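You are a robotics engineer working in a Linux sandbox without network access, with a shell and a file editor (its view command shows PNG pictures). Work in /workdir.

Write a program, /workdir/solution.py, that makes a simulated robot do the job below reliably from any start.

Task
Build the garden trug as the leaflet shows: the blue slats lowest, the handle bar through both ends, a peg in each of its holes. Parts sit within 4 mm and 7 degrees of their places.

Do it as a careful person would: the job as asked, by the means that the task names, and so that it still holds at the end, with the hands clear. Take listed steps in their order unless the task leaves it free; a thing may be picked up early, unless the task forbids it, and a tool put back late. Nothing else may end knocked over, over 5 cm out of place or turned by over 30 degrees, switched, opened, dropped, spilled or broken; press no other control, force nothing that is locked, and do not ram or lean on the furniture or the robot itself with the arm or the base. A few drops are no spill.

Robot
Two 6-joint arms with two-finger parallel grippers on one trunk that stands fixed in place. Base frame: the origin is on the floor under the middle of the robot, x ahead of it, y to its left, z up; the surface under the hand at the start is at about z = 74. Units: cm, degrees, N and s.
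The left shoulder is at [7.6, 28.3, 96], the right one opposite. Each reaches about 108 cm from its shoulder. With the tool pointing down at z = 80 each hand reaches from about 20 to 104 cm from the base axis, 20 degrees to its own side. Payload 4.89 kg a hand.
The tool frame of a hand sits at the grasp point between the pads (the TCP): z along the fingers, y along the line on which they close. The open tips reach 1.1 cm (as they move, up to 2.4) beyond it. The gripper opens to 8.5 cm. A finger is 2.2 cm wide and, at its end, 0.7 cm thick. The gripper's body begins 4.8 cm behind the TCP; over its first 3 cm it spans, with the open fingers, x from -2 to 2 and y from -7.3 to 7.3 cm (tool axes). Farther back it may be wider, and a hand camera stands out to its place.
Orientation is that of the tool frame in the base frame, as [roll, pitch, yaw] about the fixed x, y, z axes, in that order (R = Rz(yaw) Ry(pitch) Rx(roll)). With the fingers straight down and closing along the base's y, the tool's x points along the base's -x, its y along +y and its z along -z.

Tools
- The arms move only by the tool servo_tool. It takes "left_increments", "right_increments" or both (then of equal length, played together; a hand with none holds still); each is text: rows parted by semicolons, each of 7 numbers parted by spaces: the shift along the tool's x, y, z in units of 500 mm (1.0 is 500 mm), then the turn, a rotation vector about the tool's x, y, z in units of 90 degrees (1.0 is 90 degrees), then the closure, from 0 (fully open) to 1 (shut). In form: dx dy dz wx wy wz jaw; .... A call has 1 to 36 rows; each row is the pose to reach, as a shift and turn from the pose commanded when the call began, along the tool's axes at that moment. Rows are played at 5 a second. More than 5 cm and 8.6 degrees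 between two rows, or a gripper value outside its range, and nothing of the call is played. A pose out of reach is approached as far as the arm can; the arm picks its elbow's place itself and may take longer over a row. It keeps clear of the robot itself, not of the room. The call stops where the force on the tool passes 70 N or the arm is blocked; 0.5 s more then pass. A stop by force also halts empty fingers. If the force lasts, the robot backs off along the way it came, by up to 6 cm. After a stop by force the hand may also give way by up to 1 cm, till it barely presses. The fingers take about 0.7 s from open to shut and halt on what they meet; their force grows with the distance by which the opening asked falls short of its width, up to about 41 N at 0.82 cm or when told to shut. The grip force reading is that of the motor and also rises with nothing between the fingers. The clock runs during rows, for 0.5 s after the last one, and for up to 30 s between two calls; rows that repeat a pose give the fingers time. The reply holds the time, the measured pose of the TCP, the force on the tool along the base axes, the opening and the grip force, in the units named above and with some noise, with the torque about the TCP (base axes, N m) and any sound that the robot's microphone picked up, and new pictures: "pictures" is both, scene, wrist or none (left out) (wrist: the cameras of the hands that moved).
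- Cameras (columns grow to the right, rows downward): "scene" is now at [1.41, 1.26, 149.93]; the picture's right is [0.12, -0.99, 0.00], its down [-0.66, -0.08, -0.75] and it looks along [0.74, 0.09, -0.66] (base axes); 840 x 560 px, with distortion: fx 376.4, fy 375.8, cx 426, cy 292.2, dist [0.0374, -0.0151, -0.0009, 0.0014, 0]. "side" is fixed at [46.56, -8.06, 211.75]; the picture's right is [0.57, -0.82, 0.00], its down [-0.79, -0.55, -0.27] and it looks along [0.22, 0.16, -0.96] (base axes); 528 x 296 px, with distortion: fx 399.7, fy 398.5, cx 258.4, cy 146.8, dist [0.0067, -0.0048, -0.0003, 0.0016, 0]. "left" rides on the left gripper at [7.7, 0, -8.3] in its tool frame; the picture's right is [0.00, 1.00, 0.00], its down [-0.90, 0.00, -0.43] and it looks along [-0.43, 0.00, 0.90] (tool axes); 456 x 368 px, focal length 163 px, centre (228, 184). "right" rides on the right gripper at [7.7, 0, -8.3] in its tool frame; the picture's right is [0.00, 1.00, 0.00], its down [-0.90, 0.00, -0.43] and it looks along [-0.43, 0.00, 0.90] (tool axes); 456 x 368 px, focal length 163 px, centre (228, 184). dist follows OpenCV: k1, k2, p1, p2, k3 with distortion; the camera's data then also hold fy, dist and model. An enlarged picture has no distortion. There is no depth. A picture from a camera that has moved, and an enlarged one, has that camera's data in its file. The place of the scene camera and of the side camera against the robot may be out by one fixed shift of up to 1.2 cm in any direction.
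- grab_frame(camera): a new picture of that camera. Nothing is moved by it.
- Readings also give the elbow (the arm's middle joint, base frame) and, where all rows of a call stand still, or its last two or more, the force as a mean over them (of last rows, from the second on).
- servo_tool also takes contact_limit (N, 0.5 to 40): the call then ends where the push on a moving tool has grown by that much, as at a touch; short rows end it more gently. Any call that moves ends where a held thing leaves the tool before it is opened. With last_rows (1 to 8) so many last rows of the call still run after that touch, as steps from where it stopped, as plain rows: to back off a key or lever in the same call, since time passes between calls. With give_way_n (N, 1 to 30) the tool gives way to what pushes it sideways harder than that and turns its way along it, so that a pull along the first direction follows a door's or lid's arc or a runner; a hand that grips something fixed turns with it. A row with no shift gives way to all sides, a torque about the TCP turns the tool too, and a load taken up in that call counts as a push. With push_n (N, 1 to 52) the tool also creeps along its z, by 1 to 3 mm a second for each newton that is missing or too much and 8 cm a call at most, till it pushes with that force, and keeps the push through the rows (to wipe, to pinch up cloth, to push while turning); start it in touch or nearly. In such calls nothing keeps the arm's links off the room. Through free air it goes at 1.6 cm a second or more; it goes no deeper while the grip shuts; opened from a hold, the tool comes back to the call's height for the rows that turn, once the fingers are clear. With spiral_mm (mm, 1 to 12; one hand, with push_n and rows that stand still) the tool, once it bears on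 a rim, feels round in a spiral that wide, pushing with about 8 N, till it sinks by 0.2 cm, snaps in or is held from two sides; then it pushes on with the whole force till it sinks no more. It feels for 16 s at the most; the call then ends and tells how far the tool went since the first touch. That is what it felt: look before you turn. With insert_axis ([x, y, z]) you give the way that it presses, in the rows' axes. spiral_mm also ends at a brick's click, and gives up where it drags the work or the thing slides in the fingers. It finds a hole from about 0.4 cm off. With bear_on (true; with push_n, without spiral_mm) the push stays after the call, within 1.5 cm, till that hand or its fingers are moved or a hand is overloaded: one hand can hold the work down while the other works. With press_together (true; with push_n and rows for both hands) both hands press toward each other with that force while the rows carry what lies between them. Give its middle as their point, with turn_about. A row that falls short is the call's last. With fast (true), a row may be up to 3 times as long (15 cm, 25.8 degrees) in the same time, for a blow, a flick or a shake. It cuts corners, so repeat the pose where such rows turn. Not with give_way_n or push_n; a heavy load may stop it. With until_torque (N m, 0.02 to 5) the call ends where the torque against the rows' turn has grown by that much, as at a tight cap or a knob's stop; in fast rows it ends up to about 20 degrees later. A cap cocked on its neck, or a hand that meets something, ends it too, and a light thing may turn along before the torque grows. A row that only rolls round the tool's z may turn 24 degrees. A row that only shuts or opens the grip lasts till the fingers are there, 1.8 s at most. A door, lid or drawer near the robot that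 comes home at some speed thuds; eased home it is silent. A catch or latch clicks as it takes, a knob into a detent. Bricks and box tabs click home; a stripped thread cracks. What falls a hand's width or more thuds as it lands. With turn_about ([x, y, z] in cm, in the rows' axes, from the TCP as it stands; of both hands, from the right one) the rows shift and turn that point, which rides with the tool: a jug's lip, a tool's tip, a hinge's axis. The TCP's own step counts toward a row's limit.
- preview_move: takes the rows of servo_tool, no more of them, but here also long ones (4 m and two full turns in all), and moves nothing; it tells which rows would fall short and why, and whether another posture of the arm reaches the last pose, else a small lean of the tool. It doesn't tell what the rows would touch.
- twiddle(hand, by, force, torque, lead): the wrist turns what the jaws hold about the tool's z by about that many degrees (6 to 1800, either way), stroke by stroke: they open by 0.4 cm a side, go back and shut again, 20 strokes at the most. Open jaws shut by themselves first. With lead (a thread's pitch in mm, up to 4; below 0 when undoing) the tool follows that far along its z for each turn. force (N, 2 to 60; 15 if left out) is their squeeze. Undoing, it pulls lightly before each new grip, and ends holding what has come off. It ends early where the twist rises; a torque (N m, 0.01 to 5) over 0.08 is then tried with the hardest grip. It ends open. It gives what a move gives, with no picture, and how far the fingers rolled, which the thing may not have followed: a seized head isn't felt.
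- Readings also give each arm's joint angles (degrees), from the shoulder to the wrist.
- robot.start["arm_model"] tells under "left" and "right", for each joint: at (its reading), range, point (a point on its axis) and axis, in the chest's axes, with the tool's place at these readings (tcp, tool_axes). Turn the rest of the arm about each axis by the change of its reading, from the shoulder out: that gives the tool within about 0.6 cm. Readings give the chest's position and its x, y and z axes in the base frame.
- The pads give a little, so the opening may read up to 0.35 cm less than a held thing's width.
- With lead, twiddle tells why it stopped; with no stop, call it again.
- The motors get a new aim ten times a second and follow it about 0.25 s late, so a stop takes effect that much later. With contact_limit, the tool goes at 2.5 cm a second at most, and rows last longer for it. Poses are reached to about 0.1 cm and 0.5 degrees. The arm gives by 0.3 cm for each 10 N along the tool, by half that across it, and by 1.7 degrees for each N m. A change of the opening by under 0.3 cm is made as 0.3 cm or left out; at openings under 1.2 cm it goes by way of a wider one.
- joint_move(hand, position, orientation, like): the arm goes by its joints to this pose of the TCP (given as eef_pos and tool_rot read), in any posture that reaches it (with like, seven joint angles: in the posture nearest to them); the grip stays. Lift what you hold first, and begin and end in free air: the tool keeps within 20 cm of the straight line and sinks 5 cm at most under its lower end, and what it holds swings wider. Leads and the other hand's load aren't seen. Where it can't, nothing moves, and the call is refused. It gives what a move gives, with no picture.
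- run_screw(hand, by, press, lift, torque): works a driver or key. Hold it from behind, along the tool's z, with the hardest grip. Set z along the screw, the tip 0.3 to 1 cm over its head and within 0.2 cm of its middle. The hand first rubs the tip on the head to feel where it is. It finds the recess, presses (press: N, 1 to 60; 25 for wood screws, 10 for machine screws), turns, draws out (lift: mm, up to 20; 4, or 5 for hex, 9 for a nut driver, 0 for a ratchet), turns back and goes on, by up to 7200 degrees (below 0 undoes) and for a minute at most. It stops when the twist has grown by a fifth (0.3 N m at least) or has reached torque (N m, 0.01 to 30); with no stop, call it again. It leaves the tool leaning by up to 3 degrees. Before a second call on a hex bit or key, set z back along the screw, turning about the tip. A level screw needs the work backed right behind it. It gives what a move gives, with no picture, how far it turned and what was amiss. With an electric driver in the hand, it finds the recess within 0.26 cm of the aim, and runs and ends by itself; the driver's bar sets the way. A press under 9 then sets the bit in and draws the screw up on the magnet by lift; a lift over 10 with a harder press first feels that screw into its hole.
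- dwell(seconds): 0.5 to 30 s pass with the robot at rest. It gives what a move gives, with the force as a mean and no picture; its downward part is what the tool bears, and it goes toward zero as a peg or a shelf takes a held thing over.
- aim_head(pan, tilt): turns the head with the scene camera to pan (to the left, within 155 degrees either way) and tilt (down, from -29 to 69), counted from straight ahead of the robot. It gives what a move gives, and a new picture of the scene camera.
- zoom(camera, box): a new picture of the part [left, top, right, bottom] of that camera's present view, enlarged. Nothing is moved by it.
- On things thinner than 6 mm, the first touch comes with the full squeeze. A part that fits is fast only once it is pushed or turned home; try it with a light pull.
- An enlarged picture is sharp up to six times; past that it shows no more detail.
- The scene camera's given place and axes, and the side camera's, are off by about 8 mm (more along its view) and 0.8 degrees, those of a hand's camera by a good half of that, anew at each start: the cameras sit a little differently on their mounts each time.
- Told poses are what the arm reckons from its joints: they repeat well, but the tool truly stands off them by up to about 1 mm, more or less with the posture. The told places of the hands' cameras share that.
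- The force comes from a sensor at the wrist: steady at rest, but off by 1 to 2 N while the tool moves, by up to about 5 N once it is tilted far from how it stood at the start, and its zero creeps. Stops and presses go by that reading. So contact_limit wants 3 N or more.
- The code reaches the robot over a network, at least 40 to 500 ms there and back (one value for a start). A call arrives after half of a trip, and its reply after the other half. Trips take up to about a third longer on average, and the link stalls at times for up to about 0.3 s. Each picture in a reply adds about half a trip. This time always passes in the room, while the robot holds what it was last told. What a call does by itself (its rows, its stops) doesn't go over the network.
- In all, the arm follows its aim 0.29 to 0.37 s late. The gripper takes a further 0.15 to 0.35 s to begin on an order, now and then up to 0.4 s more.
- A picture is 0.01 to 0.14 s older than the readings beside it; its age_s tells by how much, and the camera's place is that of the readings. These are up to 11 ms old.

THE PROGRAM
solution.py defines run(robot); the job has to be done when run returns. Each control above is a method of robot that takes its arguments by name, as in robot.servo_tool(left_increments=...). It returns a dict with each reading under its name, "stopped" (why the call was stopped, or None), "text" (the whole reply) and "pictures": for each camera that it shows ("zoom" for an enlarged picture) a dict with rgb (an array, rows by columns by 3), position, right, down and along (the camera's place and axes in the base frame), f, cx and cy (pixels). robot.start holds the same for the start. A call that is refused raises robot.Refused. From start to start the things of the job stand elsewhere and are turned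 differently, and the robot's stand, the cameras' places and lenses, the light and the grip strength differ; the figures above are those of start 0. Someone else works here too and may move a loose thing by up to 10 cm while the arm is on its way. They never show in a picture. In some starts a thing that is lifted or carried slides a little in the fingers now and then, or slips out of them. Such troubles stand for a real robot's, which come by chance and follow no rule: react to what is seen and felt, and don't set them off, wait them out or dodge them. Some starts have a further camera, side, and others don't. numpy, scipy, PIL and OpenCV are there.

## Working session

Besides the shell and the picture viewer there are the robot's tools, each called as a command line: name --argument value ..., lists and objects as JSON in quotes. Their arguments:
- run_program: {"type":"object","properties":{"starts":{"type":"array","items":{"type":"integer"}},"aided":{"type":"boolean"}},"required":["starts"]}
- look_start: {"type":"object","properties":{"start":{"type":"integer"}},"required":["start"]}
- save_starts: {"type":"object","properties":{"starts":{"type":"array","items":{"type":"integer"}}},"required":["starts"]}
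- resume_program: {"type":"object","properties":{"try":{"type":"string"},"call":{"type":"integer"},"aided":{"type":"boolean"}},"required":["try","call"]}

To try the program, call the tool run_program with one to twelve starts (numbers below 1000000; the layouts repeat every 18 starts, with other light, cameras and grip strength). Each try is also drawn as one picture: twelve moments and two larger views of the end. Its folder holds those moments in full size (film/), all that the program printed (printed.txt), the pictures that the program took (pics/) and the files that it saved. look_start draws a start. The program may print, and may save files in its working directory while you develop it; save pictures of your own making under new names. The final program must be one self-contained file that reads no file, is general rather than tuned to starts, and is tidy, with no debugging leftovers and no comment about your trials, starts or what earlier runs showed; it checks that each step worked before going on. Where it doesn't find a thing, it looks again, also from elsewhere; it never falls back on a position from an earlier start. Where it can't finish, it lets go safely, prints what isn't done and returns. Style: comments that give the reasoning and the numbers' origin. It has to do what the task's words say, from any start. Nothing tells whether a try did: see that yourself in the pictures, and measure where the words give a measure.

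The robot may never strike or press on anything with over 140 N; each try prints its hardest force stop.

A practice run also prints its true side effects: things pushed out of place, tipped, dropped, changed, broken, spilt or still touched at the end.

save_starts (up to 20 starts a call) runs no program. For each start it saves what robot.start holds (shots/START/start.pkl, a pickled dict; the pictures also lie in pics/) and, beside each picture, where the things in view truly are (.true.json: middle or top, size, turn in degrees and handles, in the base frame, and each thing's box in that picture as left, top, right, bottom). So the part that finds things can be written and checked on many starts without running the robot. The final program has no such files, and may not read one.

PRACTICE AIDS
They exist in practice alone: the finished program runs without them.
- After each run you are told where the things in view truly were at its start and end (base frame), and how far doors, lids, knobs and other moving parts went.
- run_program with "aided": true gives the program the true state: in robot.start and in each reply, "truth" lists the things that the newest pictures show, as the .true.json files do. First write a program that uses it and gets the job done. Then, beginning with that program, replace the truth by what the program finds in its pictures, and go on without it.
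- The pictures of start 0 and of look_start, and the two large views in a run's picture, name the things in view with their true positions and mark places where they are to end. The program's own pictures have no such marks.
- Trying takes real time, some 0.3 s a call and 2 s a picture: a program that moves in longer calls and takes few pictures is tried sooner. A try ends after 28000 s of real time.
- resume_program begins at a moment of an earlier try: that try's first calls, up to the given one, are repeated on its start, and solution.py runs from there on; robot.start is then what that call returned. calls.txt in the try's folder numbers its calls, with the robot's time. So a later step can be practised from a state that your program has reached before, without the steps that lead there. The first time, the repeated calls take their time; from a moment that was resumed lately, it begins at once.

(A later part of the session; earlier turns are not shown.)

```bash
cd /workdir && ls && wc -l src/*.py dev/*.py && cat dev/build.sh && cat src/a_geometry.py
```

```text
dev
pics
runs
shots
solution.py
src
start0
tmp
   317 src/a_geometry.py
   150 src/b_body.py
   388 src/c_vision.py
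   140 src/d_arms.py
   193 src/e_room.py
   243 src/f_sight.py
   292 src/g_job.py
    49 dev/cal0.py
    58 dev/cal1.py
    28 dev/collect1.py
    23 dev/colstat.py
    31 dev/common.py
    66 dev/debug.py
    51 dev/explore1.py
   127 dev/geo_fit.py
    18 dev/geo_fit2.py
    19 dev/hooks.py
  1723 dev/lib.py
     2 dev/only_bar.py
    26 dev/replay.py
    25 dev/servo_test.py
     7 dev/stack.py
    33 dev/t_body.py
     8 dev/t_dbg.py
    25 dev/t_det.py
     7 dev/t_mask.py
     8 dev/t_show.py
  4057 total
#!/bin/bash
# usage: build.sh [extra files]  -> lib.py (library only) and solution.py
cd /workdir; cat src/[a-z]_*.py > dev/lib.py; cat dev/lib.py "$@" > solution.py
"""Build the garden trug: blue slats, plain slats, handle bar, pegs, in the leaflet's order.

The fits are tight (under 1 mm of play) and the frame is loose and light, so it slides away
before the wrist sensor feels much. The work is therefore guided by sight: wire models of the
parts are fitted to the edges in enlarged pictures. The same fit first calibrates the cameras,
with the frame as the gauge, and later measures each held part against its place, just before
it goes in. Force only guards the last centimetres.

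Units are cm, degrees and N. A pose is a 4 x 4 matrix in the base frame.
"""
import functools
import itertools

import cv2
import numpy as np
from scipy.ndimage import gaussian_filter1d
from scipy.sparse.csgraph import dijkstra
from scipy.spatial import ConvexHull
from scipy.spatial.transform import Rotation

HANDS = ("left", "right")
UP = np.array([0.0, 0.0, 1.0])


class Trouble(Exception):
    """A step did not work out; the message says what was seen or felt."""


# --------------------------------------------------------------------------------------------
# Poses
# --------------------------------------------------------------------------------------------

def pose(axes=np.eye(3), place=(0, 0, 0)):
    T = np.eye(4)
    T[:3, :3], T[:3, 3] = axes, place
    return T


def shift(x=0.0, y=0.0, z=0.0):
    return pose(place=(x, y, z))


def turn(axis, degrees):
    i, j = {"x": (1, 2), "y": (2, 0), "z": (0, 1)}[axis]
    T = np.eye(4)
    T[i, i] = T[j, j] = np.cos(np.radians(degrees))
    T[j, i] = np.sin(np.radians(degrees))
    T[i, j] = -T[j, i]
    return T


def inv(T):
    return pose(T[:3, :3].T, -T[:3, :3].T @ T[:3, 3])


def rigid(T):
    """The pose rid of the rounding errors that long chains of products blow up."""
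    return pose(Rotation.from_matrix(T[:3, :3]).as_matrix(), T[:3, 3])


def put(T, points):
    return np.asarray(points, float) @ T[:3, :3].T + T[:3, 3]


def twist(six):
    """The pose of a shift and a rotation vector (degrees)."""
    return pose(Rotation.from_rotvec(six[3:], degrees=True).as_matrix(), six[:3])


def between(A, B):
    """The shift and rotation vector, along A's axes, that lead from A to B."""
    D = inv(A) @ B
    return np.r_[D[:3, 3], Rotation.from_matrix(D[:3, :3]).as_rotvec(degrees=True)]


def apart(A, B):
    """Distance and angle between two poses."""
    six = between(A, B)
    return norm(six[:3]), norm(six[3:])


def norm(vectors):
    return np.linalg.norm(vectors, axis=-1)


def unit(vectors):
    return vectors / np.maximum(norm(vectors), 1e-9)[..., None]


def dot(a, b):
    return (a * b).sum(-1)


def heading(T):
    return np.degrees(np.arctan2(T[1, 0], T[0, 0]))


def raised(T, height):
    return shift(z=height) @ T


# --------------------------------------------------------------------------------------------
# Shapes
# --------------------------------------------------------------------------------------------

def box(xs, ys, zs):
    return np.array(list(itertools.product(xs, ys, zs)), float)


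def ring(radius, z, x=0.0, count=16):
    angles = np.arange(count) * 2 * np.pi / count
    return np.c_[x + radius * np.cos(angles), radius * np.sin(angles), np.full(count, z)]


class Shape:
    """A union of convex pieces, each given by its corners, and the rims of its holes.

    Points strewn along its edges serve to match it with pictures and to test for collisions.
    `turns` leave the shape as it is; `grain` is the pitch of the grid on which it is sought.
    """

    def __init__(self, pieces, colour=None, rims=(), step=0.4, turns=(), grain=0.8):
        self.pieces, self.colour, self.grain = pieces, colour, grain
        self.turns = [np.eye(4), *turns]
        self.corners = np.vstack(pieces)
        self.middle = (self.corners.min(0) + self.corners.max(0)) / 2
        self.half = self.corners.max(0) - self.middle
        self.radius = norm(self.corners - self.middle).max()
        planes, edges = [], []
        for corners in pieces:
            hull = ConvexHull(corners)
            planes.append(np.unique(hull.equations.round(5), axis=0))
            for k, m in itertools.product(range(len(hull.simplices)), range(3)):
                other = hull.neighbors[k, m]
                faces = hull.equations[[k, other], :3]
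                if other > k and faces[0] @ faces[1] < 0.9995:
                    edges.append((*corners[np.delete(hull.simplices[k], m)], *faces, 0))
        for loop, face in rims:
            edges += [(a, b, face, face, 1) for a, b in zip(loop, np.roll(loop, 1, 0))]
        self.planes = np.vstack(planes)
        self.firsts = np.cumsum([0] + [len(p) for p in planes[:-1]])
        rows = []
        for a, b, face_a, face_b, is_rim in edges:
            count = max(int(norm(b - a) / step + 0.6), is_rim)
            rows += [(*(a + (b - a) * (k + 0.5) / count), *unit(b - a), *face_a, *face_b, is_rim)
                     for k in range(count)]
        rows = np.array(rows)
        # Where two pieces meet, a face lies against the neighbour and its edges do not show.
        for face, other in ((slice(6, 9), slice(9, 12)), (slice(9, 12), slice(6, 9))):
            n, m = rows[:, face], rows[:, other]
            probe = rows[:, :3] + 0.05 * n - 0.1 * (m - n * dot(m, n)[:, None])
            rows = rows[self.distance(probe) > 0]
        self.points, self.along, self.face_a, self.face_b = np.split(rows[:, :12], 4, axis=1)
        self.is_rim = rows[:, 12] > 0
        # For collisions, one point in each 6 mm cube is enough.
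        probes = np.vstack([self.corners, self.points])
        self.probes = probes[np.unique(np.floor(probes / 0.6), axis=0, return_index=True)[1]]

    def distance(self, points):
        """Signed distance of the points from the surface; a little short near edges."""
        heights = points @ self.planes[:, :3].T + self.planes[:, 3]
        return np.maximum.reduceat(heights, self.firsts, axis=1).min(1)

    def hides(self, points, eye):
        """Whether the line from each point to the eye passes through a piece."""
        near = points @ self.planes[:, :3].T + self.planes[:, 3]
        far = self.planes[:, :3] @ eye + self.planes[:, 3]
        cut = near / np.where(near == far, 1e-9, near - far)
        enter = np.where(near > 0, np.where(far > 0, 2.0, cut), 0.0)
        leave = np.where((near <= 0) & (far > 0), cut, 1.0)
        return (np.maximum.reduceat(enter, self.firsts, axis=1)
                < np.minimum.reduceat(leave, self.firsts, axis=1)).any(1)

    def edges_seen(self, eye, inner=True):
        """Indices of the edge points that show from the eye: those of the silhouette and, with
        inner, also the outlines within it, the rims and the square creases."""
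        sight = unit(eye - self.points)
        a, b = dot(sight, self.face_a), dot(sight, self.face_b)
        shown = a * b < 0
        if inner:
            sharp = self.is_rim | (dot(self.face_a, self.face_b) < 0.3)
            shown |= sharp & (np.minimum(a, b) > 0.15)
        index = np.flatnonzero(shown)
        lifted = self.points[index] + 0.02 * (self.face_a[index] + self.face_b[index])
        if not inner:
            # Nothing of the shape may lie behind the edge either.
            lifted = 2 * (self.points[index] + 0.1 * self.outward(index, eye)) - eye
        return index[~self.hides(lifted, eye)]

    def outward(self, index, eye):
        """The direction away from the shape at these edge points, square to the line of sight."""
        out = unit(np.cross(self.along[index], eye - self.points[index]))
        return out * np.sign(dot(out, self.face_a[index] + self.face_b[index]))[:, None]

    def flanks(self, eye, inward, outward, count=90):
        """Pairs of points just inside and just outside the silhouette, as seen from the eye,
        with weights by which the short ends of a long shape count for more."""
        index = self.edges_seen(eye, inner=False)
        index = index[::max(1, len(index) // count)]
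        points, out = self.points[index], self.outward(index, eye)
        inner, outer = points - inward * out, points + outward * out
        keep = self.hides(2 * inner - eye, eye) & ~self.hides(2 * outer - eye, eye)
        alike = (np.maximum(out[keep] @ out[keep].T, 0) ** 8).sum(1)
        return inner[keep], outer[keep], alike ** -0.5


# The parts' sizes, as measured in close pictures of the hand cameras (to about 0.3 mm).
# Frame: x along its length, y across, z up from its underside.
WALL_IN, WALL_OUT, WALL_TOP = 10.8, 12.0, 18.0
FLOOR, RAIL_TOP, GROOVE_Y = 1.2, 8.8, 4.7
WINDOW_Z, WINDOW_HALF = 15.0, 1.07
# Slat, bar and peg have their origin in the middle; x is the length of slat and bar.
SLAT_HALF = (10.7, 0.45, 1.9)
BAR_HALF, BAR_SIDE, BORE_X = 15.2, 1.0, 12.95
PEG_HALF, PEG_NECK, HEAD_RADIUS = 2.5, 0.3, 0.8
RACK_FLOOR, RACK_TOP = 0.6, 1.8
HALF_TURNS = [turn(axis, 180) for axis in "xyz"]


def frame_shape():
    pieces, rims = [box((-WALL_IN, WALL_IN), (-5.96, 5.96), (0, FLOOR))], []
    for end in (-1, 1):
        # An end wall is 12 wide up to z = 9.6 and tapers to 5.2; its edges have a 1.5 mm bevel.
        layers = ((WALL_IN, 0.15), (WALL_IN + 0.15, 0), (WALL_OUT - 0.15, 0), (WALL_OUT, 0.15))
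        pieces.append(np.array([(end * x, side * y, z) for x, cut in layers for side in (-1, 1)
                                for y, z in ((5.97 - cut, cut), (5.97 - cut, 9.6 - 0.2 * cut),
                                             (2.6 - 0.65 * cut, WALL_TOP - cut))]))
        # Two rails, 1 deep and chamfered at the top, make each groove.
        for side, (back, face) in itertools.product((-1, 1), ((3.4, 4.17), (5.98, 5.23))):
            section = ((back, FLOOR), (face, FLOOR), (face, RAIL_TOP - 0.2),
                       (face + 0.16 * np.sign(back - face), RAIL_TOP), (back, RAIL_TOP))
            pieces.append(np.array([(end * x, side * y, z) for x in (9.8, WALL_IN)
                                    for y, z in section]))
        for x, facing in ((WALL_IN, -end), (WALL_OUT, end)):
            square = WINDOW_HALF * np.array([(0, -1, -1), (0, 1, -1), (0, 1, 1), (0, -1, 1)])
            rims.append((square + (end * x, 0, WINDOW_Z), (facing, 0, 0)))
    return Shape(pieces, "wood", rims, turns=[turn("z", 180)], grain=1.2)


def slat_shape(colour):
    # The saw marks make the faces look 0.2 mm thinner than they grip; the bevel is 0.8 mm.
    half = np.array(SLAT_HALF) - (0, 0.02, 0)
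    slabs = [box(*[(-h, h) for h in half - 0.08 * (1 - axis)]) for axis in np.eye(3)]
    return Shape([np.vstack(slabs)], colour, step=0.25, turns=HALF_TURNS)


def bar_shape():
    # Both tips taper by 2.8 mm over the last 4 mm. The bores' edge lies 1.2 mm down a countersink.
    body = box((0.4 - BAR_HALF, BAR_HALF - 0.4), (-BAR_SIDE, BAR_SIDE), (-BAR_SIDE, BAR_SIDE))
    tips = box((-BAR_HALF, BAR_HALF), (-0.72, 0.72), (-0.72, 0.72))
    rims = [(ring(0.46, side * (BAR_SIDE - 0.01), end * BORE_X, 12), (0, 0, side))
            for end in (-1, 1) for side in (-1, 1)]
    return Shape([np.vstack([body, tips])], "wood", rims, step=0.3, turns=HALF_TURNS)


def peg_shape():
    head = np.vstack([ring(0.68, PEG_HALF), ring(HEAD_RADIUS, PEG_HALF - 0.12),
                      ring(HEAD_RADIUS, PEG_NECK + 0.05), ring(0.75, PEG_NECK)])
    shank = np.vstack([ring(0.39, PEG_NECK), ring(0.39, 0.25 - PEG_HALF), ring(0.27, -PEG_HALF)])
    return Shape([head, shank], "red", step=0.15, grain=0.4)


FRAME, BAR, PEG = frame_shape(), bar_shape(), peg_shape()
BLUE_SLAT, PLAIN_SLAT = slat_shape("blue"), slat_shape("wood")
# Things that are only to be kept clear of: a slat's share of its rack, the block with two peg
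# holes, and the leaflet, a 42 x 29.7 sheet that leans back by 27 degrees on a stand (its x runs
# along its lower edge, its y to the back).
RACK = Shape([box((-7, 7), (-0.5, 0.5), (0, RACK_FLOOR)), box((-7, 7), (0.5, 1.7), (0, RACK_TOP)),
              box((-7, 7), (-1.7, -0.5), (0, RACK_TOP))], "wood", step=1.0)
BLOCK = Shape([box((-4.6, 4.6), (-1.6, 1.6), (0, 3.4))], "wood", turns=[turn("z", 180)])
SHEET = Shape([put(turn("x", -27), box((-21, 21), (0, 0.2), (0.1, 29.7)))], "white", step=0.8,
              grain=2.0)
LEAFLET = Shape([np.vstack([SHEET.corners, box((-21, 21), (19.3,), (0,))])], "white", step=2.0)


class Thing:
    """Something in the room, with the pose at which it is believed to be."""

    def __init__(self, name, shape, where):
        self.name, self.shape, self.pose = name, shape, where
        # A part that is in the frame keeps this pose against it.
        self.seat = None

    @property
    def middle(self):
        return put(self.pose, self.shape.middle)

    @property
    def corners(self):
        return put(self.pose, self.shape.corners)

    def distance(self, points):
        return self.shape.distance(put(inv(self.pose), points))

    def gap(self, other, most):
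        """The distance to another thing, if less than most."""
        if norm(self.middle - other.middle) > self.shape.radius + other.shape.radius + most:
            return most
        for a, b in ((self, other), (other, self)):
            probes = put(inv(b.pose) @ a.pose, a.shape.probes)
            probes = probes[(abs(probes - b.shape.middle) < b.shape.half + max(most, 0)).all(1)]
            most = b.shape.distance(probes).min(initial=most)
        return most

    def hides(self, points, eye):
        # Only lines that come within the bounding sphere need the full test.
        hidden = line_distance(self.middle, points, eye) < self.shape.radius
        if hidden.any():
            local = inv(self.pose)
            hidden[hidden] = self.shape.hides(put(local, points[hidden]), put(local, eye))
        return hidden


def line_distance(points, a, b):
    """Distance of the points from the line segments a-b (either may be one or many)."""
    share = np.clip(dot(points - a, b - a) / np.maximum(dot(b - a, b - a), 1e-9), 0, 1)
    return norm(points - a - share[..., None] * (b - a))
```

```bash
cd /workdir && cat src/b_body.py src/c_vision.py
```

```text
# --------------------------------------------------------------------------------------------
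# The robot's body
# --------------------------------------------------------------------------------------------

FULL_OPENING = 8.5
# The hand camera's told place in the tool frame: tilted by 25.5 degrees toward the fingers.
MOUNT = shift(7.69, 0, -8.365) @ turn("y", -25.5) @ turn("z", 90)
# Fingers down, camera toward the robot.
DOWN = turn("y", 180)


def fingertip(opening):
    """How far the tips reach beyond the TCP: 1.1 open and 2.4 shut, on the links' arc."""
    return 2.4 - 1.3 * (opening / FULL_OPENING) ** 2


class Gripper:
    """Boxes round the gripper at one opening, from the task's figures and from pictures."""
    made = {}

    @classmethod
    def at(cls, opening):
        opening = round(opening * 4) / 4
        if opening not in cls.made:
            cls.made[opening] = cls(opening)
        return cls.made[opening]

    def __init__(self, opening):
        tip, pad = fingertip(opening), opening / 2
        pieces = []
        for side in (-1, 1):
            def slab(half_width, inner, outer, z):
                return box((-half_width, half_width), (side * inner, side * outer), (z,))
            pieces.append(np.vstack([slab(1.1, pad, pad + 0.75, tip),
                                     slab(1.1, pad, pad + 1.4, tip - 1.8),
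                                     slab(1.1, pad, pad + 1.6, tip - 3.8)]))
            pieces.append(np.vstack([slab(1.4, pad + 0.3, pad + 2.0, tip - 3.8),
                                     slab(1.9, pad + 0.3, pad + 3.2, tip - 5.2),
                                     slab(2.0, 0.0, max(6.3, pad + 3.1), -7.0),
                                     slab(2.0, 0.0, 7.0, -10.0)]))
        pieces.append(np.vstack([box((-2, 2), (-3, 3), (-5.5,)), ring(3.9, -8.5, count=8),
                                 ring(4.2, -15.0, count=8)]))
        pieces.append(box((-6.2, -3.0), (-1.8, 1.8), (-14.5, -8.5)))
        self.shape = Shape(pieces, step=0.7)
        housing = put(MOUNT, box((-1.5, 1.5), (-1.5, 1.5), (-2.9, 0.1)))
        bracket = np.vstack([put(MOUNT, box((-0.8, 0.8), (0,), (-2.4, -1.0))),
                             box((3.0,), (-0.8, 0.8), (-14.0, -12.0))])
        self.camera = Shape([housing, bracket], step=0.7)


class Linkage:
    """Where an arm's joints are for a pose of its tool, in the posture that it starts in."""

    def __init__(self, start, hand):
        model = start["arm_model"][hand]
        chest = pose(np.array(start["chest axes"]).T, start["chest position"])
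        joints = put(chest, model["point"])
        sideways = chest[:3, :3] @ model["axis"][1]
        self.base = joints[0]
        self.offsets = (joints - self.base) @ sideways
        flat = joints - self.offsets[:, None] * sideways
        self.upper, self.fore = norm(flat[3] - flat[1]), norm(flat[4] - flat[3])
        tcp, along = put(chest, model["tcp"]), chest[:3, :3] @ model["tool_axes"][2]
        self.tool = (tcp - joints[5]) @ along
        self.wrist = norm(tcp - self.tool * along - joints[5])

    def solve(self, T):
        """(spare reach, last joint's angle, links as capsules), or None out of reach."""
        along = T[:3, 2]
        hub = T[:3, 3] - self.tool * along
        dx, dy = (hub - self.base)[:2]
        if np.hypot(dx, dy) < 25:
            return None
        pan = np.arctan2(dy, dx) - np.arcsin(self.offsets[5] / np.hypot(dx, dy))
        out = np.array([np.cos(pan), np.sin(pan), 0])
        sideways = np.array([-out[1], out[0], 0])
        forward = np.array([along[2] * -out[0], along[2] * -out[1], along @ out])
        # A tool within 17 degrees of the sideways axis locks the wrist.
        if norm(forward) < 0.3:
            return None
        forward = unit(forward)
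        knuckle = hub - self.wrist * forward
        span = knuckle - self.offsets[5] * sideways - self.base
        length = norm(span)
        spare = self.upper + self.fore - length
        if spare <= 0 or length < 25:
            return None
        share = (self.upper ** 2 - self.fore ** 2 + length ** 2) / (2 * length)
        rise = (span @ out * UP - span[2] * out) / length
        elbow = self.base + share * span / length + np.sqrt(self.upper ** 2 - share ** 2) * rise
        end = self.base + span
        inward = np.sign(self.offsets[5]) * sideways
        links = [(self.base + 13.8 * inward, elbow + 13.8 * inward, 6.5),
                 (elbow - 2 * inward, elbow + 15 * inward, 6.5), (elbow, end, 5.0),
                 (end - 2 * inward, knuckle, 4.6), (knuckle - 3 * forward, hub, 4.6),
                 (hub - 3 * along, hub + 10 * along, 4.4)]
        roll = np.degrees(np.arctan2(T[:3, 1] @ forward, -T[:3, 0] @ forward))
        return spare, roll, links

    def spare(self, T):
        """By how much the arm could reach farther; negative if it cannot take that pose."""
        solution = self.solve(T)
        # The last joint ends at 175 degrees.
        return solution[0] if solution and abs(solution[1]) < 165 else -1.0

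    def glide(self, A, B, length, angle):
        """Poses after A up to B, no farther apart than length and angle. Place, lean and spin
        change evenly; the spin goes the way round that does not cross the last joint's end."""
        ends = []
        for T in (A, B):
            axis = np.cross(-UP, T[:3, 2])
            lean = unit(axis) * np.degrees(np.arctan2(norm(axis), -T[2, 2]))
            spin = heading(twist(np.r_[0, 0, 0, -lean]) @ T @ DOWN)
            pan = np.degrees(np.arctan2(*(T[:3, 3] - self.base)[1::-1]))
            ends.append(np.r_[T[:3, 3], lean, pan + (spin - pan + 180) % 360 - 180])
        change = ends[1] - ends[0]
        count = int(max(norm(change[:3]) / length, np.hypot(*change[3:5]) / angle,
                        1.3 * norm(change[3:]) / angle)) + 1
        stages = [ends[0] + change * k / count for k in range(1, count + 1)]
        return [twist(stage[:6]) @ turn("z", stage[6]) @ DOWN for stage in stages]


class Stance:
    """An arm with its tool at one pose, as solids (with what it holds) and balls along its links."""

    def __init__(self, linkage, T, opening, load=None, grip=None):
        gripper, solution = Gripper.at(opening), linkage.solve(T)
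        self.hand = [Thing("gripper", gripper.shape, T), Thing("camera", gripper.camera, T)]
        self.held, self.load = load, [Thing("load", load.shape, T @ grip)] if load else []
        self.links = solution[2] if solution else []
        self.balls = np.vstack([np.zeros((0, 4))] + [
            np.linspace((*a, radius), (*b, radius), int(norm(b - a) / 3) + 2)
            for a, b, radius in self.links])

    def links_gap(self, thing, most):
        near = self.balls[norm(self.balls[:, :3] - thing.middle) < thing.shape.radius + 7 + most]
        return (thing.distance(near[:, :3]) - near[:, 3]).min(initial=most)

    def gap(self, other, most):
        """The distance to the other arm, if less than most."""
        spans = norm(self.balls[:, None, :3] - other.balls[:, :3])
        most = (spans - self.balls[:, 3:] - other.balls[:, 3]).min(initial=most)
        for a, b in ((self, other), (other, self)):
            for solid in a.hand + a.load:
                most = b.links_gap(solid, most)
        for a, b in itertools.product(self.hand + self.load, other.hand + other.load):
            most = a.gap(b, most)
        return most


# --------------------------------------------------------------------------------------------
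# Seeing
# --------------------------------------------------------------------------------------------

# The stretch of table that the arms can work on: x from, x to, y from, y to.
AREA = (42.0, 125.0, -50.0, 72.0)
# How far a pose may be off, as shifts and turns: fixed, and for a thing at rest on the table.
FIXED = (1e-4,) * 6
RESTING = (2.0, 2.0, 0.04, 0.05, 0.05, 10.0)


class Camera:
    """What is learnt about a camera: how it sits on its mount, and how it renders the table."""

    def __init__(self, name):
        self.name, self.error, self.tint = name, np.eye(4), None


class Shot:
    """A camera at one place, with the parts of the robot that may stand in its way."""

    def __init__(self, camera, told, stances, own=()):
        self.camera, self.told = camera, told
        self.solids = [*own, *(solid for stance in stances for solid in stance.hand)]
        self.links = [link for stance in stances for link in stance.links]
        self.error = np.eye(4)

    @property
    def pose(self):
        return self.told @ self.camera.error @ self.error

    def hides(self, points, things=()):
        eye, hidden = self.pose[:3, 3], np.zeros(len(points), bool)
        for thing in (*self.solids, *things):
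            hidden |= thing.hides(points, eye)
        for a, b, radius in self.links:
            beads = np.linspace(a, b, int(norm(b - a) / 3) + 2)
            hidden |= line_distance(beads[:, None], points, eye).min(0) < radius
        return hidden


class View:
    """One picture, free of distortion."""

    def __init__(self, shot, picture):
        self.shot, self.picture = shot, picture
        # The told centre counts from a pixel's corner, array indices from its middle.
        self.f, self.centre = picture["f"], np.array([picture["cx"], picture["cy"]]) - 0.5
        self.size = np.array(picture["rgb"].shape[1::-1])
        self.masks = None

    def rgb(self):
        return self.picture["rgb"].astype(np.float32)

    def project(self, points):
        local = put(inv(self.shot.pose), points)
        depth = local[..., 2]
        return self.centre + self.f * local[..., :2] / np.maximum(depth, 0.5)[..., None], depth

    def contains(self, pixels, depth, border=5):
        return (depth > 2) & ((pixels > border) & (pixels < self.size - 1 - border)).all(-1)

    def shows(self, points, things=()):
        return self.contains(*self.project(points)) & ~self.shot.hides(points, things)

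    def on_plane(self, pixels, height):
        """Where the rays through the pixels meet a level plane (nan if they do not)."""
        T = self.shot.pose
        rays = np.c_[(pixels - self.centre) / self.f, np.ones(len(pixels))] @ T[:3, :3].T
        return T[:3, 3] + rays * ((height - T[2, 3]) / np.where(rays[:, 2] < -0.05, rays[:, 2],
                                                                np.nan))[:, None]

    def chroma(self):
        """Log ratios of red and of blue to green, which shading leaves alone, and the green."""
        red, green, blue = np.moveaxis(cv2.GaussianBlur(self.rgb, (0, 0), 0.8) + 3, 2, 0)
        return np.log(red / green), np.log(blue / green), green

    def learn_tint(self, table):
        """Take the commonest colour of the work area as the table's."""
        pixels = np.mgrid[0:self.size[0]:4, 0:self.size[1]:4].reshape(2, -1).T
        points = self.on_plane(pixels, table)
        keep = in_area(points, 10)
        pixels = pixels[keep][~self.shot.hides(points[keep])]
        values = np.stack(self.chroma(), -1)[pixels[:, 1], pixels[:, 0]]
        # The green paint is less red than anything else that covers much of the picture.
        values = values[(values[:, 0] < np.percentile(values[:, 0], 65)) & (values[:, 2] > 40)]
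        tint = np.median(values, axis=0)
        for _ in range(3):
            tint = np.median(values[norm(values[:, :2] - tint[:2]) < 0.1], axis=0)
        self.shot.camera.tint = tint

    def mask(self, colour):
        """Which pixels have that colour. Colours count from the table's: that takes out the
        camera's cast. The limits lie midway between the clusters that the materials form."""
        if self.masks is None:
            red, blue, light = self.chroma()
            tint = self.shot.camera.tint
            red, blue = red - tint[0], blue - tint[1]
            table = np.hypot(red, blue) < 0.07
            light = light / (np.median(light[table]) if table.mean() > 0.1 else tint[2])
            masks = {"table": table & (light > 0.4), "red": red >= 0.6,
                     "wood": (red > 0.14) & (red < 0.6) & (red - blue > 0.12) & (light > 0.2),
                     "blue": (blue - red > 0.16) & (blue > 0.13) & (light > 0.25),
                     "white": (abs(red - blue) < 0.13) & (red + blue > 0.13) & (light > 1.05)}
            masks["parts"] = masks["wood"] | masks["blue"] | masks["red"]
            self.masks = {name: m.astype(np.float32) for name, m in masks.items()}
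            # The leaflet's drawings and whatever stands before it leave gaps in its white.
            for patch in cv2.findContours(masks["white"].astype(np.uint8), cv2.RETR_EXTERNAL,
                                          cv2.CHAIN_APPROX_SIMPLE)[0]:
                cv2.fillConvexPoly(self.masks["white"], cv2.convexHull(patch), 1.0)
        return self.masks[colour]

    def table_top(self, height):
        """The table as a slab: the hull of the largest patch of its colour."""
        paint = cv2.morphologyEx(self.mask("table"), cv2.MORPH_OPEN, np.ones((3, 3)))
        paint = cv2.morphologyEx(paint, cv2.MORPH_CLOSE, np.ones((7, 7))).astype(np.uint8)
        patch = max(cv2.findContours(paint, cv2.RETR_EXTERNAL, cv2.CHAIN_APPROX_SIMPLE)[0],
                    key=cv2.contourArea)
        corners = self.on_plane(cv2.approxPolyDP(cv2.convexHull(patch), 4, True)[:, 0], height)
        corners[:, 2] = 0
        return Thing("table", Shape([np.vstack([corners, corners - 3 * UP])], step=10),
                     shift(z=height))

    def cover(self, things, robot=False):
        """Which pixels the things, and if asked the robot, take up."""
        image = np.zeros(self.size[::-1], np.uint8)
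        blobs = [put(thing.pose, piece) for thing in (*things, *(self.shot.solids if robot else ()))
                 for piece in thing.shape.pieces]
        ball = unit(box((-1, 0, 1), (-1, 0, 1), (-1, 0, 1)))
        for a, b, radius in self.shot.links if robot else ():
            beads = np.linspace(a, b, 5)
            blobs += [np.vstack([p + radius * ball, q + radius * ball])
                      for p, q in zip(beads, beads[1:])]
        for blob in blobs:
            pixels, depth = self.project(blob)
            if (depth > 1).sum() >= 3:
                outline = cv2.convexHull(np.clip(pixels[depth > 1], -2e4, 2e4).astype(np.int32))
                cv2.fillConvexPoly(image, outline, 1)
        return cv2.dilate(image, np.ones((3, 3))) > 0

    def evidence(self, colour, known, table):
        """1 where the colour shows unexplained, -1 where it does not, and 0 where that tells
        nothing: something known may be in the way, or wall and floor are the background."""
        # The leaflet stands behind everything else.
        image = np.where(self.cover([t for t in known if t.shape is not LEAFLET]), 0.0, -1.0)
        same = self.cover([thing for thing in known if colour in (thing.shape.colour, "parts")])
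        image[(self.mask(colour) > 0) & ~same] = 1.0
        image[self.cover((), robot=True) & ((image < 0) | (colour == "blue"))] = 0.0
        if colour != "white":
            image[(image > 0) & ~self.cover([table])] = 0.0
        return np.pad(cv2.GaussianBlur(image.astype(np.float32), (0, 0), 1.0), 1)

    def read(self, evidence, points):
        """The evidence at the points; 0 outside the picture."""
        pixels = np.clip(self.project(points)[0] + 1.5, 0, self.size + 1).astype(int)
        return evidence[pixels[..., 1], pixels[..., 0]]


def in_area(points, margin=0.0):
    return ((points[..., 0] > AREA[0] + margin) & (points[..., 0] < AREA[1] - margin)
            & (points[..., 1] > AREA[2] + margin) & (points[..., 1] < AREA[3] - margin))


class Search:
    """Finds a shape by its colour: inside its outline the colour shows, just outside it not."""

    def __init__(self, shape, views, known, table, above=-10.0):
        self.shape, self.views, self.table = shape, views, table
        self.evidence = [view.evidence(shape.colour, known, table) for view in views]
        # What is less than `above` over the table is left out: a rack may hide it.
        self.lowest = table.pose[2, 3] + above

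    def scores(self, poses):
        """From -1 to 1 for each of the poses, which have to be near one another."""
        total, weight = np.zeros(len(poses)), 1e-9
        centre, grain = poses[len(poses) // 2], self.shape.grain
        for view, evidence in zip(self.views, self.evidence):
            eye = put(inv(centre), view.shot.pose[:3, 3])
            *flanks, weights = self.shape.flanks(eye, 0.45 * grain, grain)
            weights = weights * (put(centre, flanks[0])[:, 2] > self.lowest)
            if not weights.any():
                continue
            weights /= weights.sum()
            inner, outer = (view.read(evidence, flank @ poses[:, :3, :3].swapaxes(1, 2)
                                      + poses[:, None, :3, 3]) for flank in flanks)
            total += np.minimum(inner, (inner - outer) / 2) @ weights
            weight += max(view.contains(*view.project(put(centre, flanks[0]))) @ weights, 0.25)
        return total / weight

    def climb(self, start, spread, handle=None, rounds=6, count=160):
        """The best (score, pose) near start, by shrinking clouds of trials. The spread counts
        about the handle: if none is given, about the shape's middle along the base axes."""
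        if handle is None:
            handle = shift(*put(start, self.shape.middle))
        random, spread = np.random.default_rng(0), np.array(spread, float)

        def poses(sixes):
            moves = np.tile(np.eye(4), (len(sixes), 1, 1))
            moves[:, :3, :3] = Rotation.from_rotvec(sixes[:, 3:], degrees=True).as_matrix()
            moves[:, :3, 3] = sixes[:, :3]
            return handle @ moves @ inv(handle) @ start

        best = np.zeros(6)
        for _ in range(rounds):
            trials = best + random.normal(size=(count, 6)) * spread
            trials[count // 2] = best
            elite = trials[np.argsort(-self.scores(poses(trials)))[:max(6, count // 40)]]
            options = np.array([elite.mean(0), elite[0]])
            best = options[np.argmax(self.scores(poses(options)) + (0.02, 0))]
            spread = 0.35 * spread + 0.55 * elite.std(0)
        return self.scores(poses(best[None]))[0], poses(best[None])[0]

    def sweep(self, rests, area=AREA, keep=4):
        """The best few (score, pose) for the shape at rest anywhere in the area.

        A rest is its pose at x = y = 0 with the headings to try.
        """
        pitch = self.shape.grain
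        grid = np.mgrid[area[0]:area[1]:pitch, area[2]:area[3]:pitch].reshape(2, -1).T
        grid = np.c_[grid, np.zeros(len(grid))]
        grid = grid[self.table.distance(grid + self.table.middle * UP) < -1]
        found = []
        for rest, headings in rests:
            # The middle of the shape's first piece has to show its colour somewhere.
            key = self.shape.pieces[0].mean(0)
            key = key + rest[2, :3] * max(0.0, self.lowest + 0.8 - put(rest, key)[2])
            seen = np.array([view.read(evidence, grid + (0, 0, put(rest, key)[2]))
                             for view, evidence in zip(self.views, self.evidence)])
            seeds = grid[(seen.max(0) > 0.3) & (seen.mean(0) > -0.2)]
            cells = np.floor(seeds[:, 0] / 25) * 100 + np.floor(seeds[:, 1] / 20)
            for cell, yaw in itertools.product(np.unique(cells), headings):
                turned = turn("z", yaw) @ rest
                poses = np.tile(turned, (np.sum(cells == cell), 1, 1))
                poses[:, :2, 3] += (seeds[cells == cell] - put(turned, key))[:, :2]
                scores = self.scores(poses)
                found += [(scores[k], poses[k]) for k in np.argsort(-scores)[:1]]
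        found.sort(key=lambda entry: -entry[0])
        picks = []
        for _, T in found:
            if len(picks) < keep and all(differ(self.shape, T, P) > 3 * pitch for P in picks):
                picks.append(T)
        turning = np.degrees(0.6 * pitch / self.shape.radius)
        climbed = [self.climb(T, (pitch, pitch, 0, 0, 0, turning), None, 4, 80) for T in picks]
        return sorted(climbed, key=lambda entry: -entry[0])


def nearest_twin(shape, T, target):
    """Of the poses that look the same as T, the one that is turned least from the target."""
    if shape is PEG:
        across = put(inv(T), T[:3, 3] + target[:3, 0])
        return T @ turn("z", np.degrees(np.arctan2(across[1], across[0])))
    return max((T @ twin for twin in shape.turns), key=lambda P: np.sum(P[:3, :3] * target[:3, :3]))


def differ(shape, A, B):
    """How far any corner of the shape lies apart between two poses."""
    return norm(put(nearest_twin(shape, A, B), shape.corners) - put(B, shape.corners)).max()


def find_edges(view, thing, others, reach):
    """Look across each visible edge of the thing, within reach (cm), for a step in colour.

    Returns how many edge points show and, for those with a step: the point in the thing's
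    frame, the step's pixel, the edge's normal in the picture and the scatter to expect.
    """
    shape, eye = thing.shape, put(inv(thing.pose), view.shot.pose[:3, 3])
    # Inner edges lie close together and look alike: they are only of use in the fine stages.
    index = shape.edges_seen(eye, inner=reach < 0.25)
    outward = shape.face_a[index] + shape.face_b[index]
    shown = view.shows(put(thing.pose, shape.points[index] + 0.03 * outward), others)
    index, outward = index[shown], outward[shown]
    points = shape.points[index]
    pixels, depth = view.project(put(thing.pose, points))
    along = view.project(put(thing.pose, points + 0.01 * shape.along[index]))[0] - pixels
    # An edge seen end on has no direction in the picture.
    keep = norm(along) > 0.003 * view.f / depth
    index, outward, points, pixels, depth, along = (
        a[keep] for a in (index, outward, points, pixels, depth, unit(along)))
    if len(index) < 3:
        return 0, None
    normal = np.c_[-along[:, 1], along[:, 0]]
    pointing = dot(view.project(put(thing.pose, points + 0.01 * outward))[0] - pixels, normal)
    normal[pointing < 0] *= -1
    scale = view.f / depth
    radius = np.clip(reach * scale, 1.6, 40)[:, None]
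    offsets = np.arange(-2 * int(radius.max()) - 8, 2 * int(radius.max()) + 9) / 2

    def profile(image, sideways=0):
        spots = (pixels + sideways * along)[:, None] + normal[:, None] * offsets[:, None]
        return cv2.remap(image, spots.astype(np.float32), None, cv2.INTER_LINEAR,
                         borderMode=cv2.BORDER_REPLICATE)

    colours = np.mean([profile(view.rgb, sideways) for sideways in (-2, -1, 0, 1, 2)], axis=0)
    slope = 2 * norm(gaussian_filter1d(colours, 1.6, axis=1, order=1))
    peak = (slope >= np.roll(slope, 1, 1)) & (slope > np.roll(slope, -1, 1)) & (slope > 4)
    # On an outline, favour the step at which the thing's own colour ends.
    own = profile(view.mask(shape.colour))
    ending = np.roll(own, 4, 1) - np.roll(own, -4, 1)
    sight = eye - points
    outline = dot(sight, shape.face_a[index]) * dot(sight, shape.face_b[index]) < 0
    merit = (np.sqrt(slope) * peak * (abs(offsets) <= radius) * np.exp(-(offsets / radius) ** 2)
             * np.where(outline[:, None], 2.5 ** ending, 1))
    rows = np.flatnonzero(merit.max(1) > 0)
    best = merit.argmax(1)[rows]
    a, b, c = (slope[rows, best + k] for k in (-1, 0, 1))
    found = offsets[best] + 0.25 * (a - c) / np.minimum(a - 2 * b + c, -1e-6)
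    # Half a pixel of noise, and 0.25 mm by which the sawn edges stray from the model.
    return len(index), (points[rows], pixels[rows] + normal[rows] * found[:, None], normal[rows],
                        np.hypot(0.5, 0.025 * scale[rows]))


class Unknown:
    """A pose that a fit may change: an attribute of its owner, with a doubt about each of its
    six freedoms. These are taken about the handle, a frame that rides with the pose."""

    def __init__(self, owner, attribute, doubt, handle=None, expected=None):
        self.owner, self.attribute, self.doubt = owner, attribute, np.array(doubt, float)
        self.handle = np.eye(4) if handle is None else inv(self.value) @ handle
        self.expected = (self.value if expected is None else expected) @ self.handle

    @property
    def value(self):
        return getattr(self.owner, self.attribute)

    def offset(self):
        return between(self.expected, self.value @ self.handle)

    def change(self, six):
        moved = self.value @ self.handle @ twist(six) @ inv(self.handle)
        setattr(self.owner, self.attribute, rigid(moved))


def loose(thing, doubt=RESTING, handle=None):
    """The thing's pose as an unknown; without a handle, about its middle along the base axes."""
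    return Unknown(thing, "pose", doubt, shift(*thing.middle) if handle is None else handle)


def fit(views, things, unknowns, others, reaches=(0.5, 0.3, 0.18, 0.1)):
    """Change the unknowns (poses of things, errors of cameras and shots) until the things'
    edges lie on those in the views: robust Gauss-Newton steps, with a shrinking search.

    Returns for each thing the share of its visible edge points that found their edge and the
    number of these points, and for each unknown's owner the doubt that is left.
    """
    slots = {id(u.owner): (u, slice(6 * k, 6 * k + 6)) for k, u in enumerate(unknowns)}
    prior = np.concatenate([u.doubt for u in unknowns]) ** -2
    for reach in reaches:
        shown, matches = {thing: 0 for thing in things}, []
        for view, thing in itertools.product(views, things):
            rest = [other for other in dict.fromkeys((*things, *others)) if other is not thing]
            count, match = find_edges(view, thing, rest, reach)
            shown[thing] += count
            if match:
                matches.append((view, thing, *match))
        for _ in range(3):
            curvature = np.diag(prior)
            gradient = prior * np.concatenate([u.offset() for u in unknowns])
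            hits = {thing: 0 for thing in things}
            for view, thing, points, pixels, normal, scatter in matches:
                world, T = put(thing.pose, points), view.shot.pose
                seen, depth = view.project(world)
                error = dot(seen - pixels, normal) / scatter
                hits[thing] += np.sum(abs(error) < 2)
                # How the error grows as a point moves, in base axes.
                pull = (np.c_[view.f * normal, -dot(seen - view.centre, normal)] @ T[:3, :3].T
                        / (depth * scatter)[:, None])
                jacobian = np.zeros((len(error), len(prior)))
                for owner, frame, sign in ((thing, thing.pose, 1), (view.shot, T, -1),
                                           (view.shot.camera, T @ inv(view.shot.error), -1)):
                    if id(owner) in slots:
                        unknown, slot = slots[id(owner)]
                        H = frame @ unknown.handle
                        local = pull @ H[:3, :3]
                        jacobian[:, slot] = sign * np.c_[
                            local, np.radians(np.cross(put(inv(H), world), local))]
                # Neighbours on an edge err together: about six count as one measurement.
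                weight = 1 / (1 + (error / max(1.0, 10 * reach)) ** 2) / 6
                curvature += jacobian.T @ (jacobian * weight[:, None])
                gradient += jacobian.T @ (weight * error)
            step = -np.linalg.solve(curvature, gradient)
            for unknown, slot in slots.values():
                unknown.change(step[slot])
    doubt = np.sqrt(np.diag(np.linalg.inv(curvature)))
    return ({thing: (hits[thing] / max(shown[thing], 1), shown[thing]) for thing in things},
            {unknown.owner: doubt[slot] for unknown, slot in slots.values()})
```

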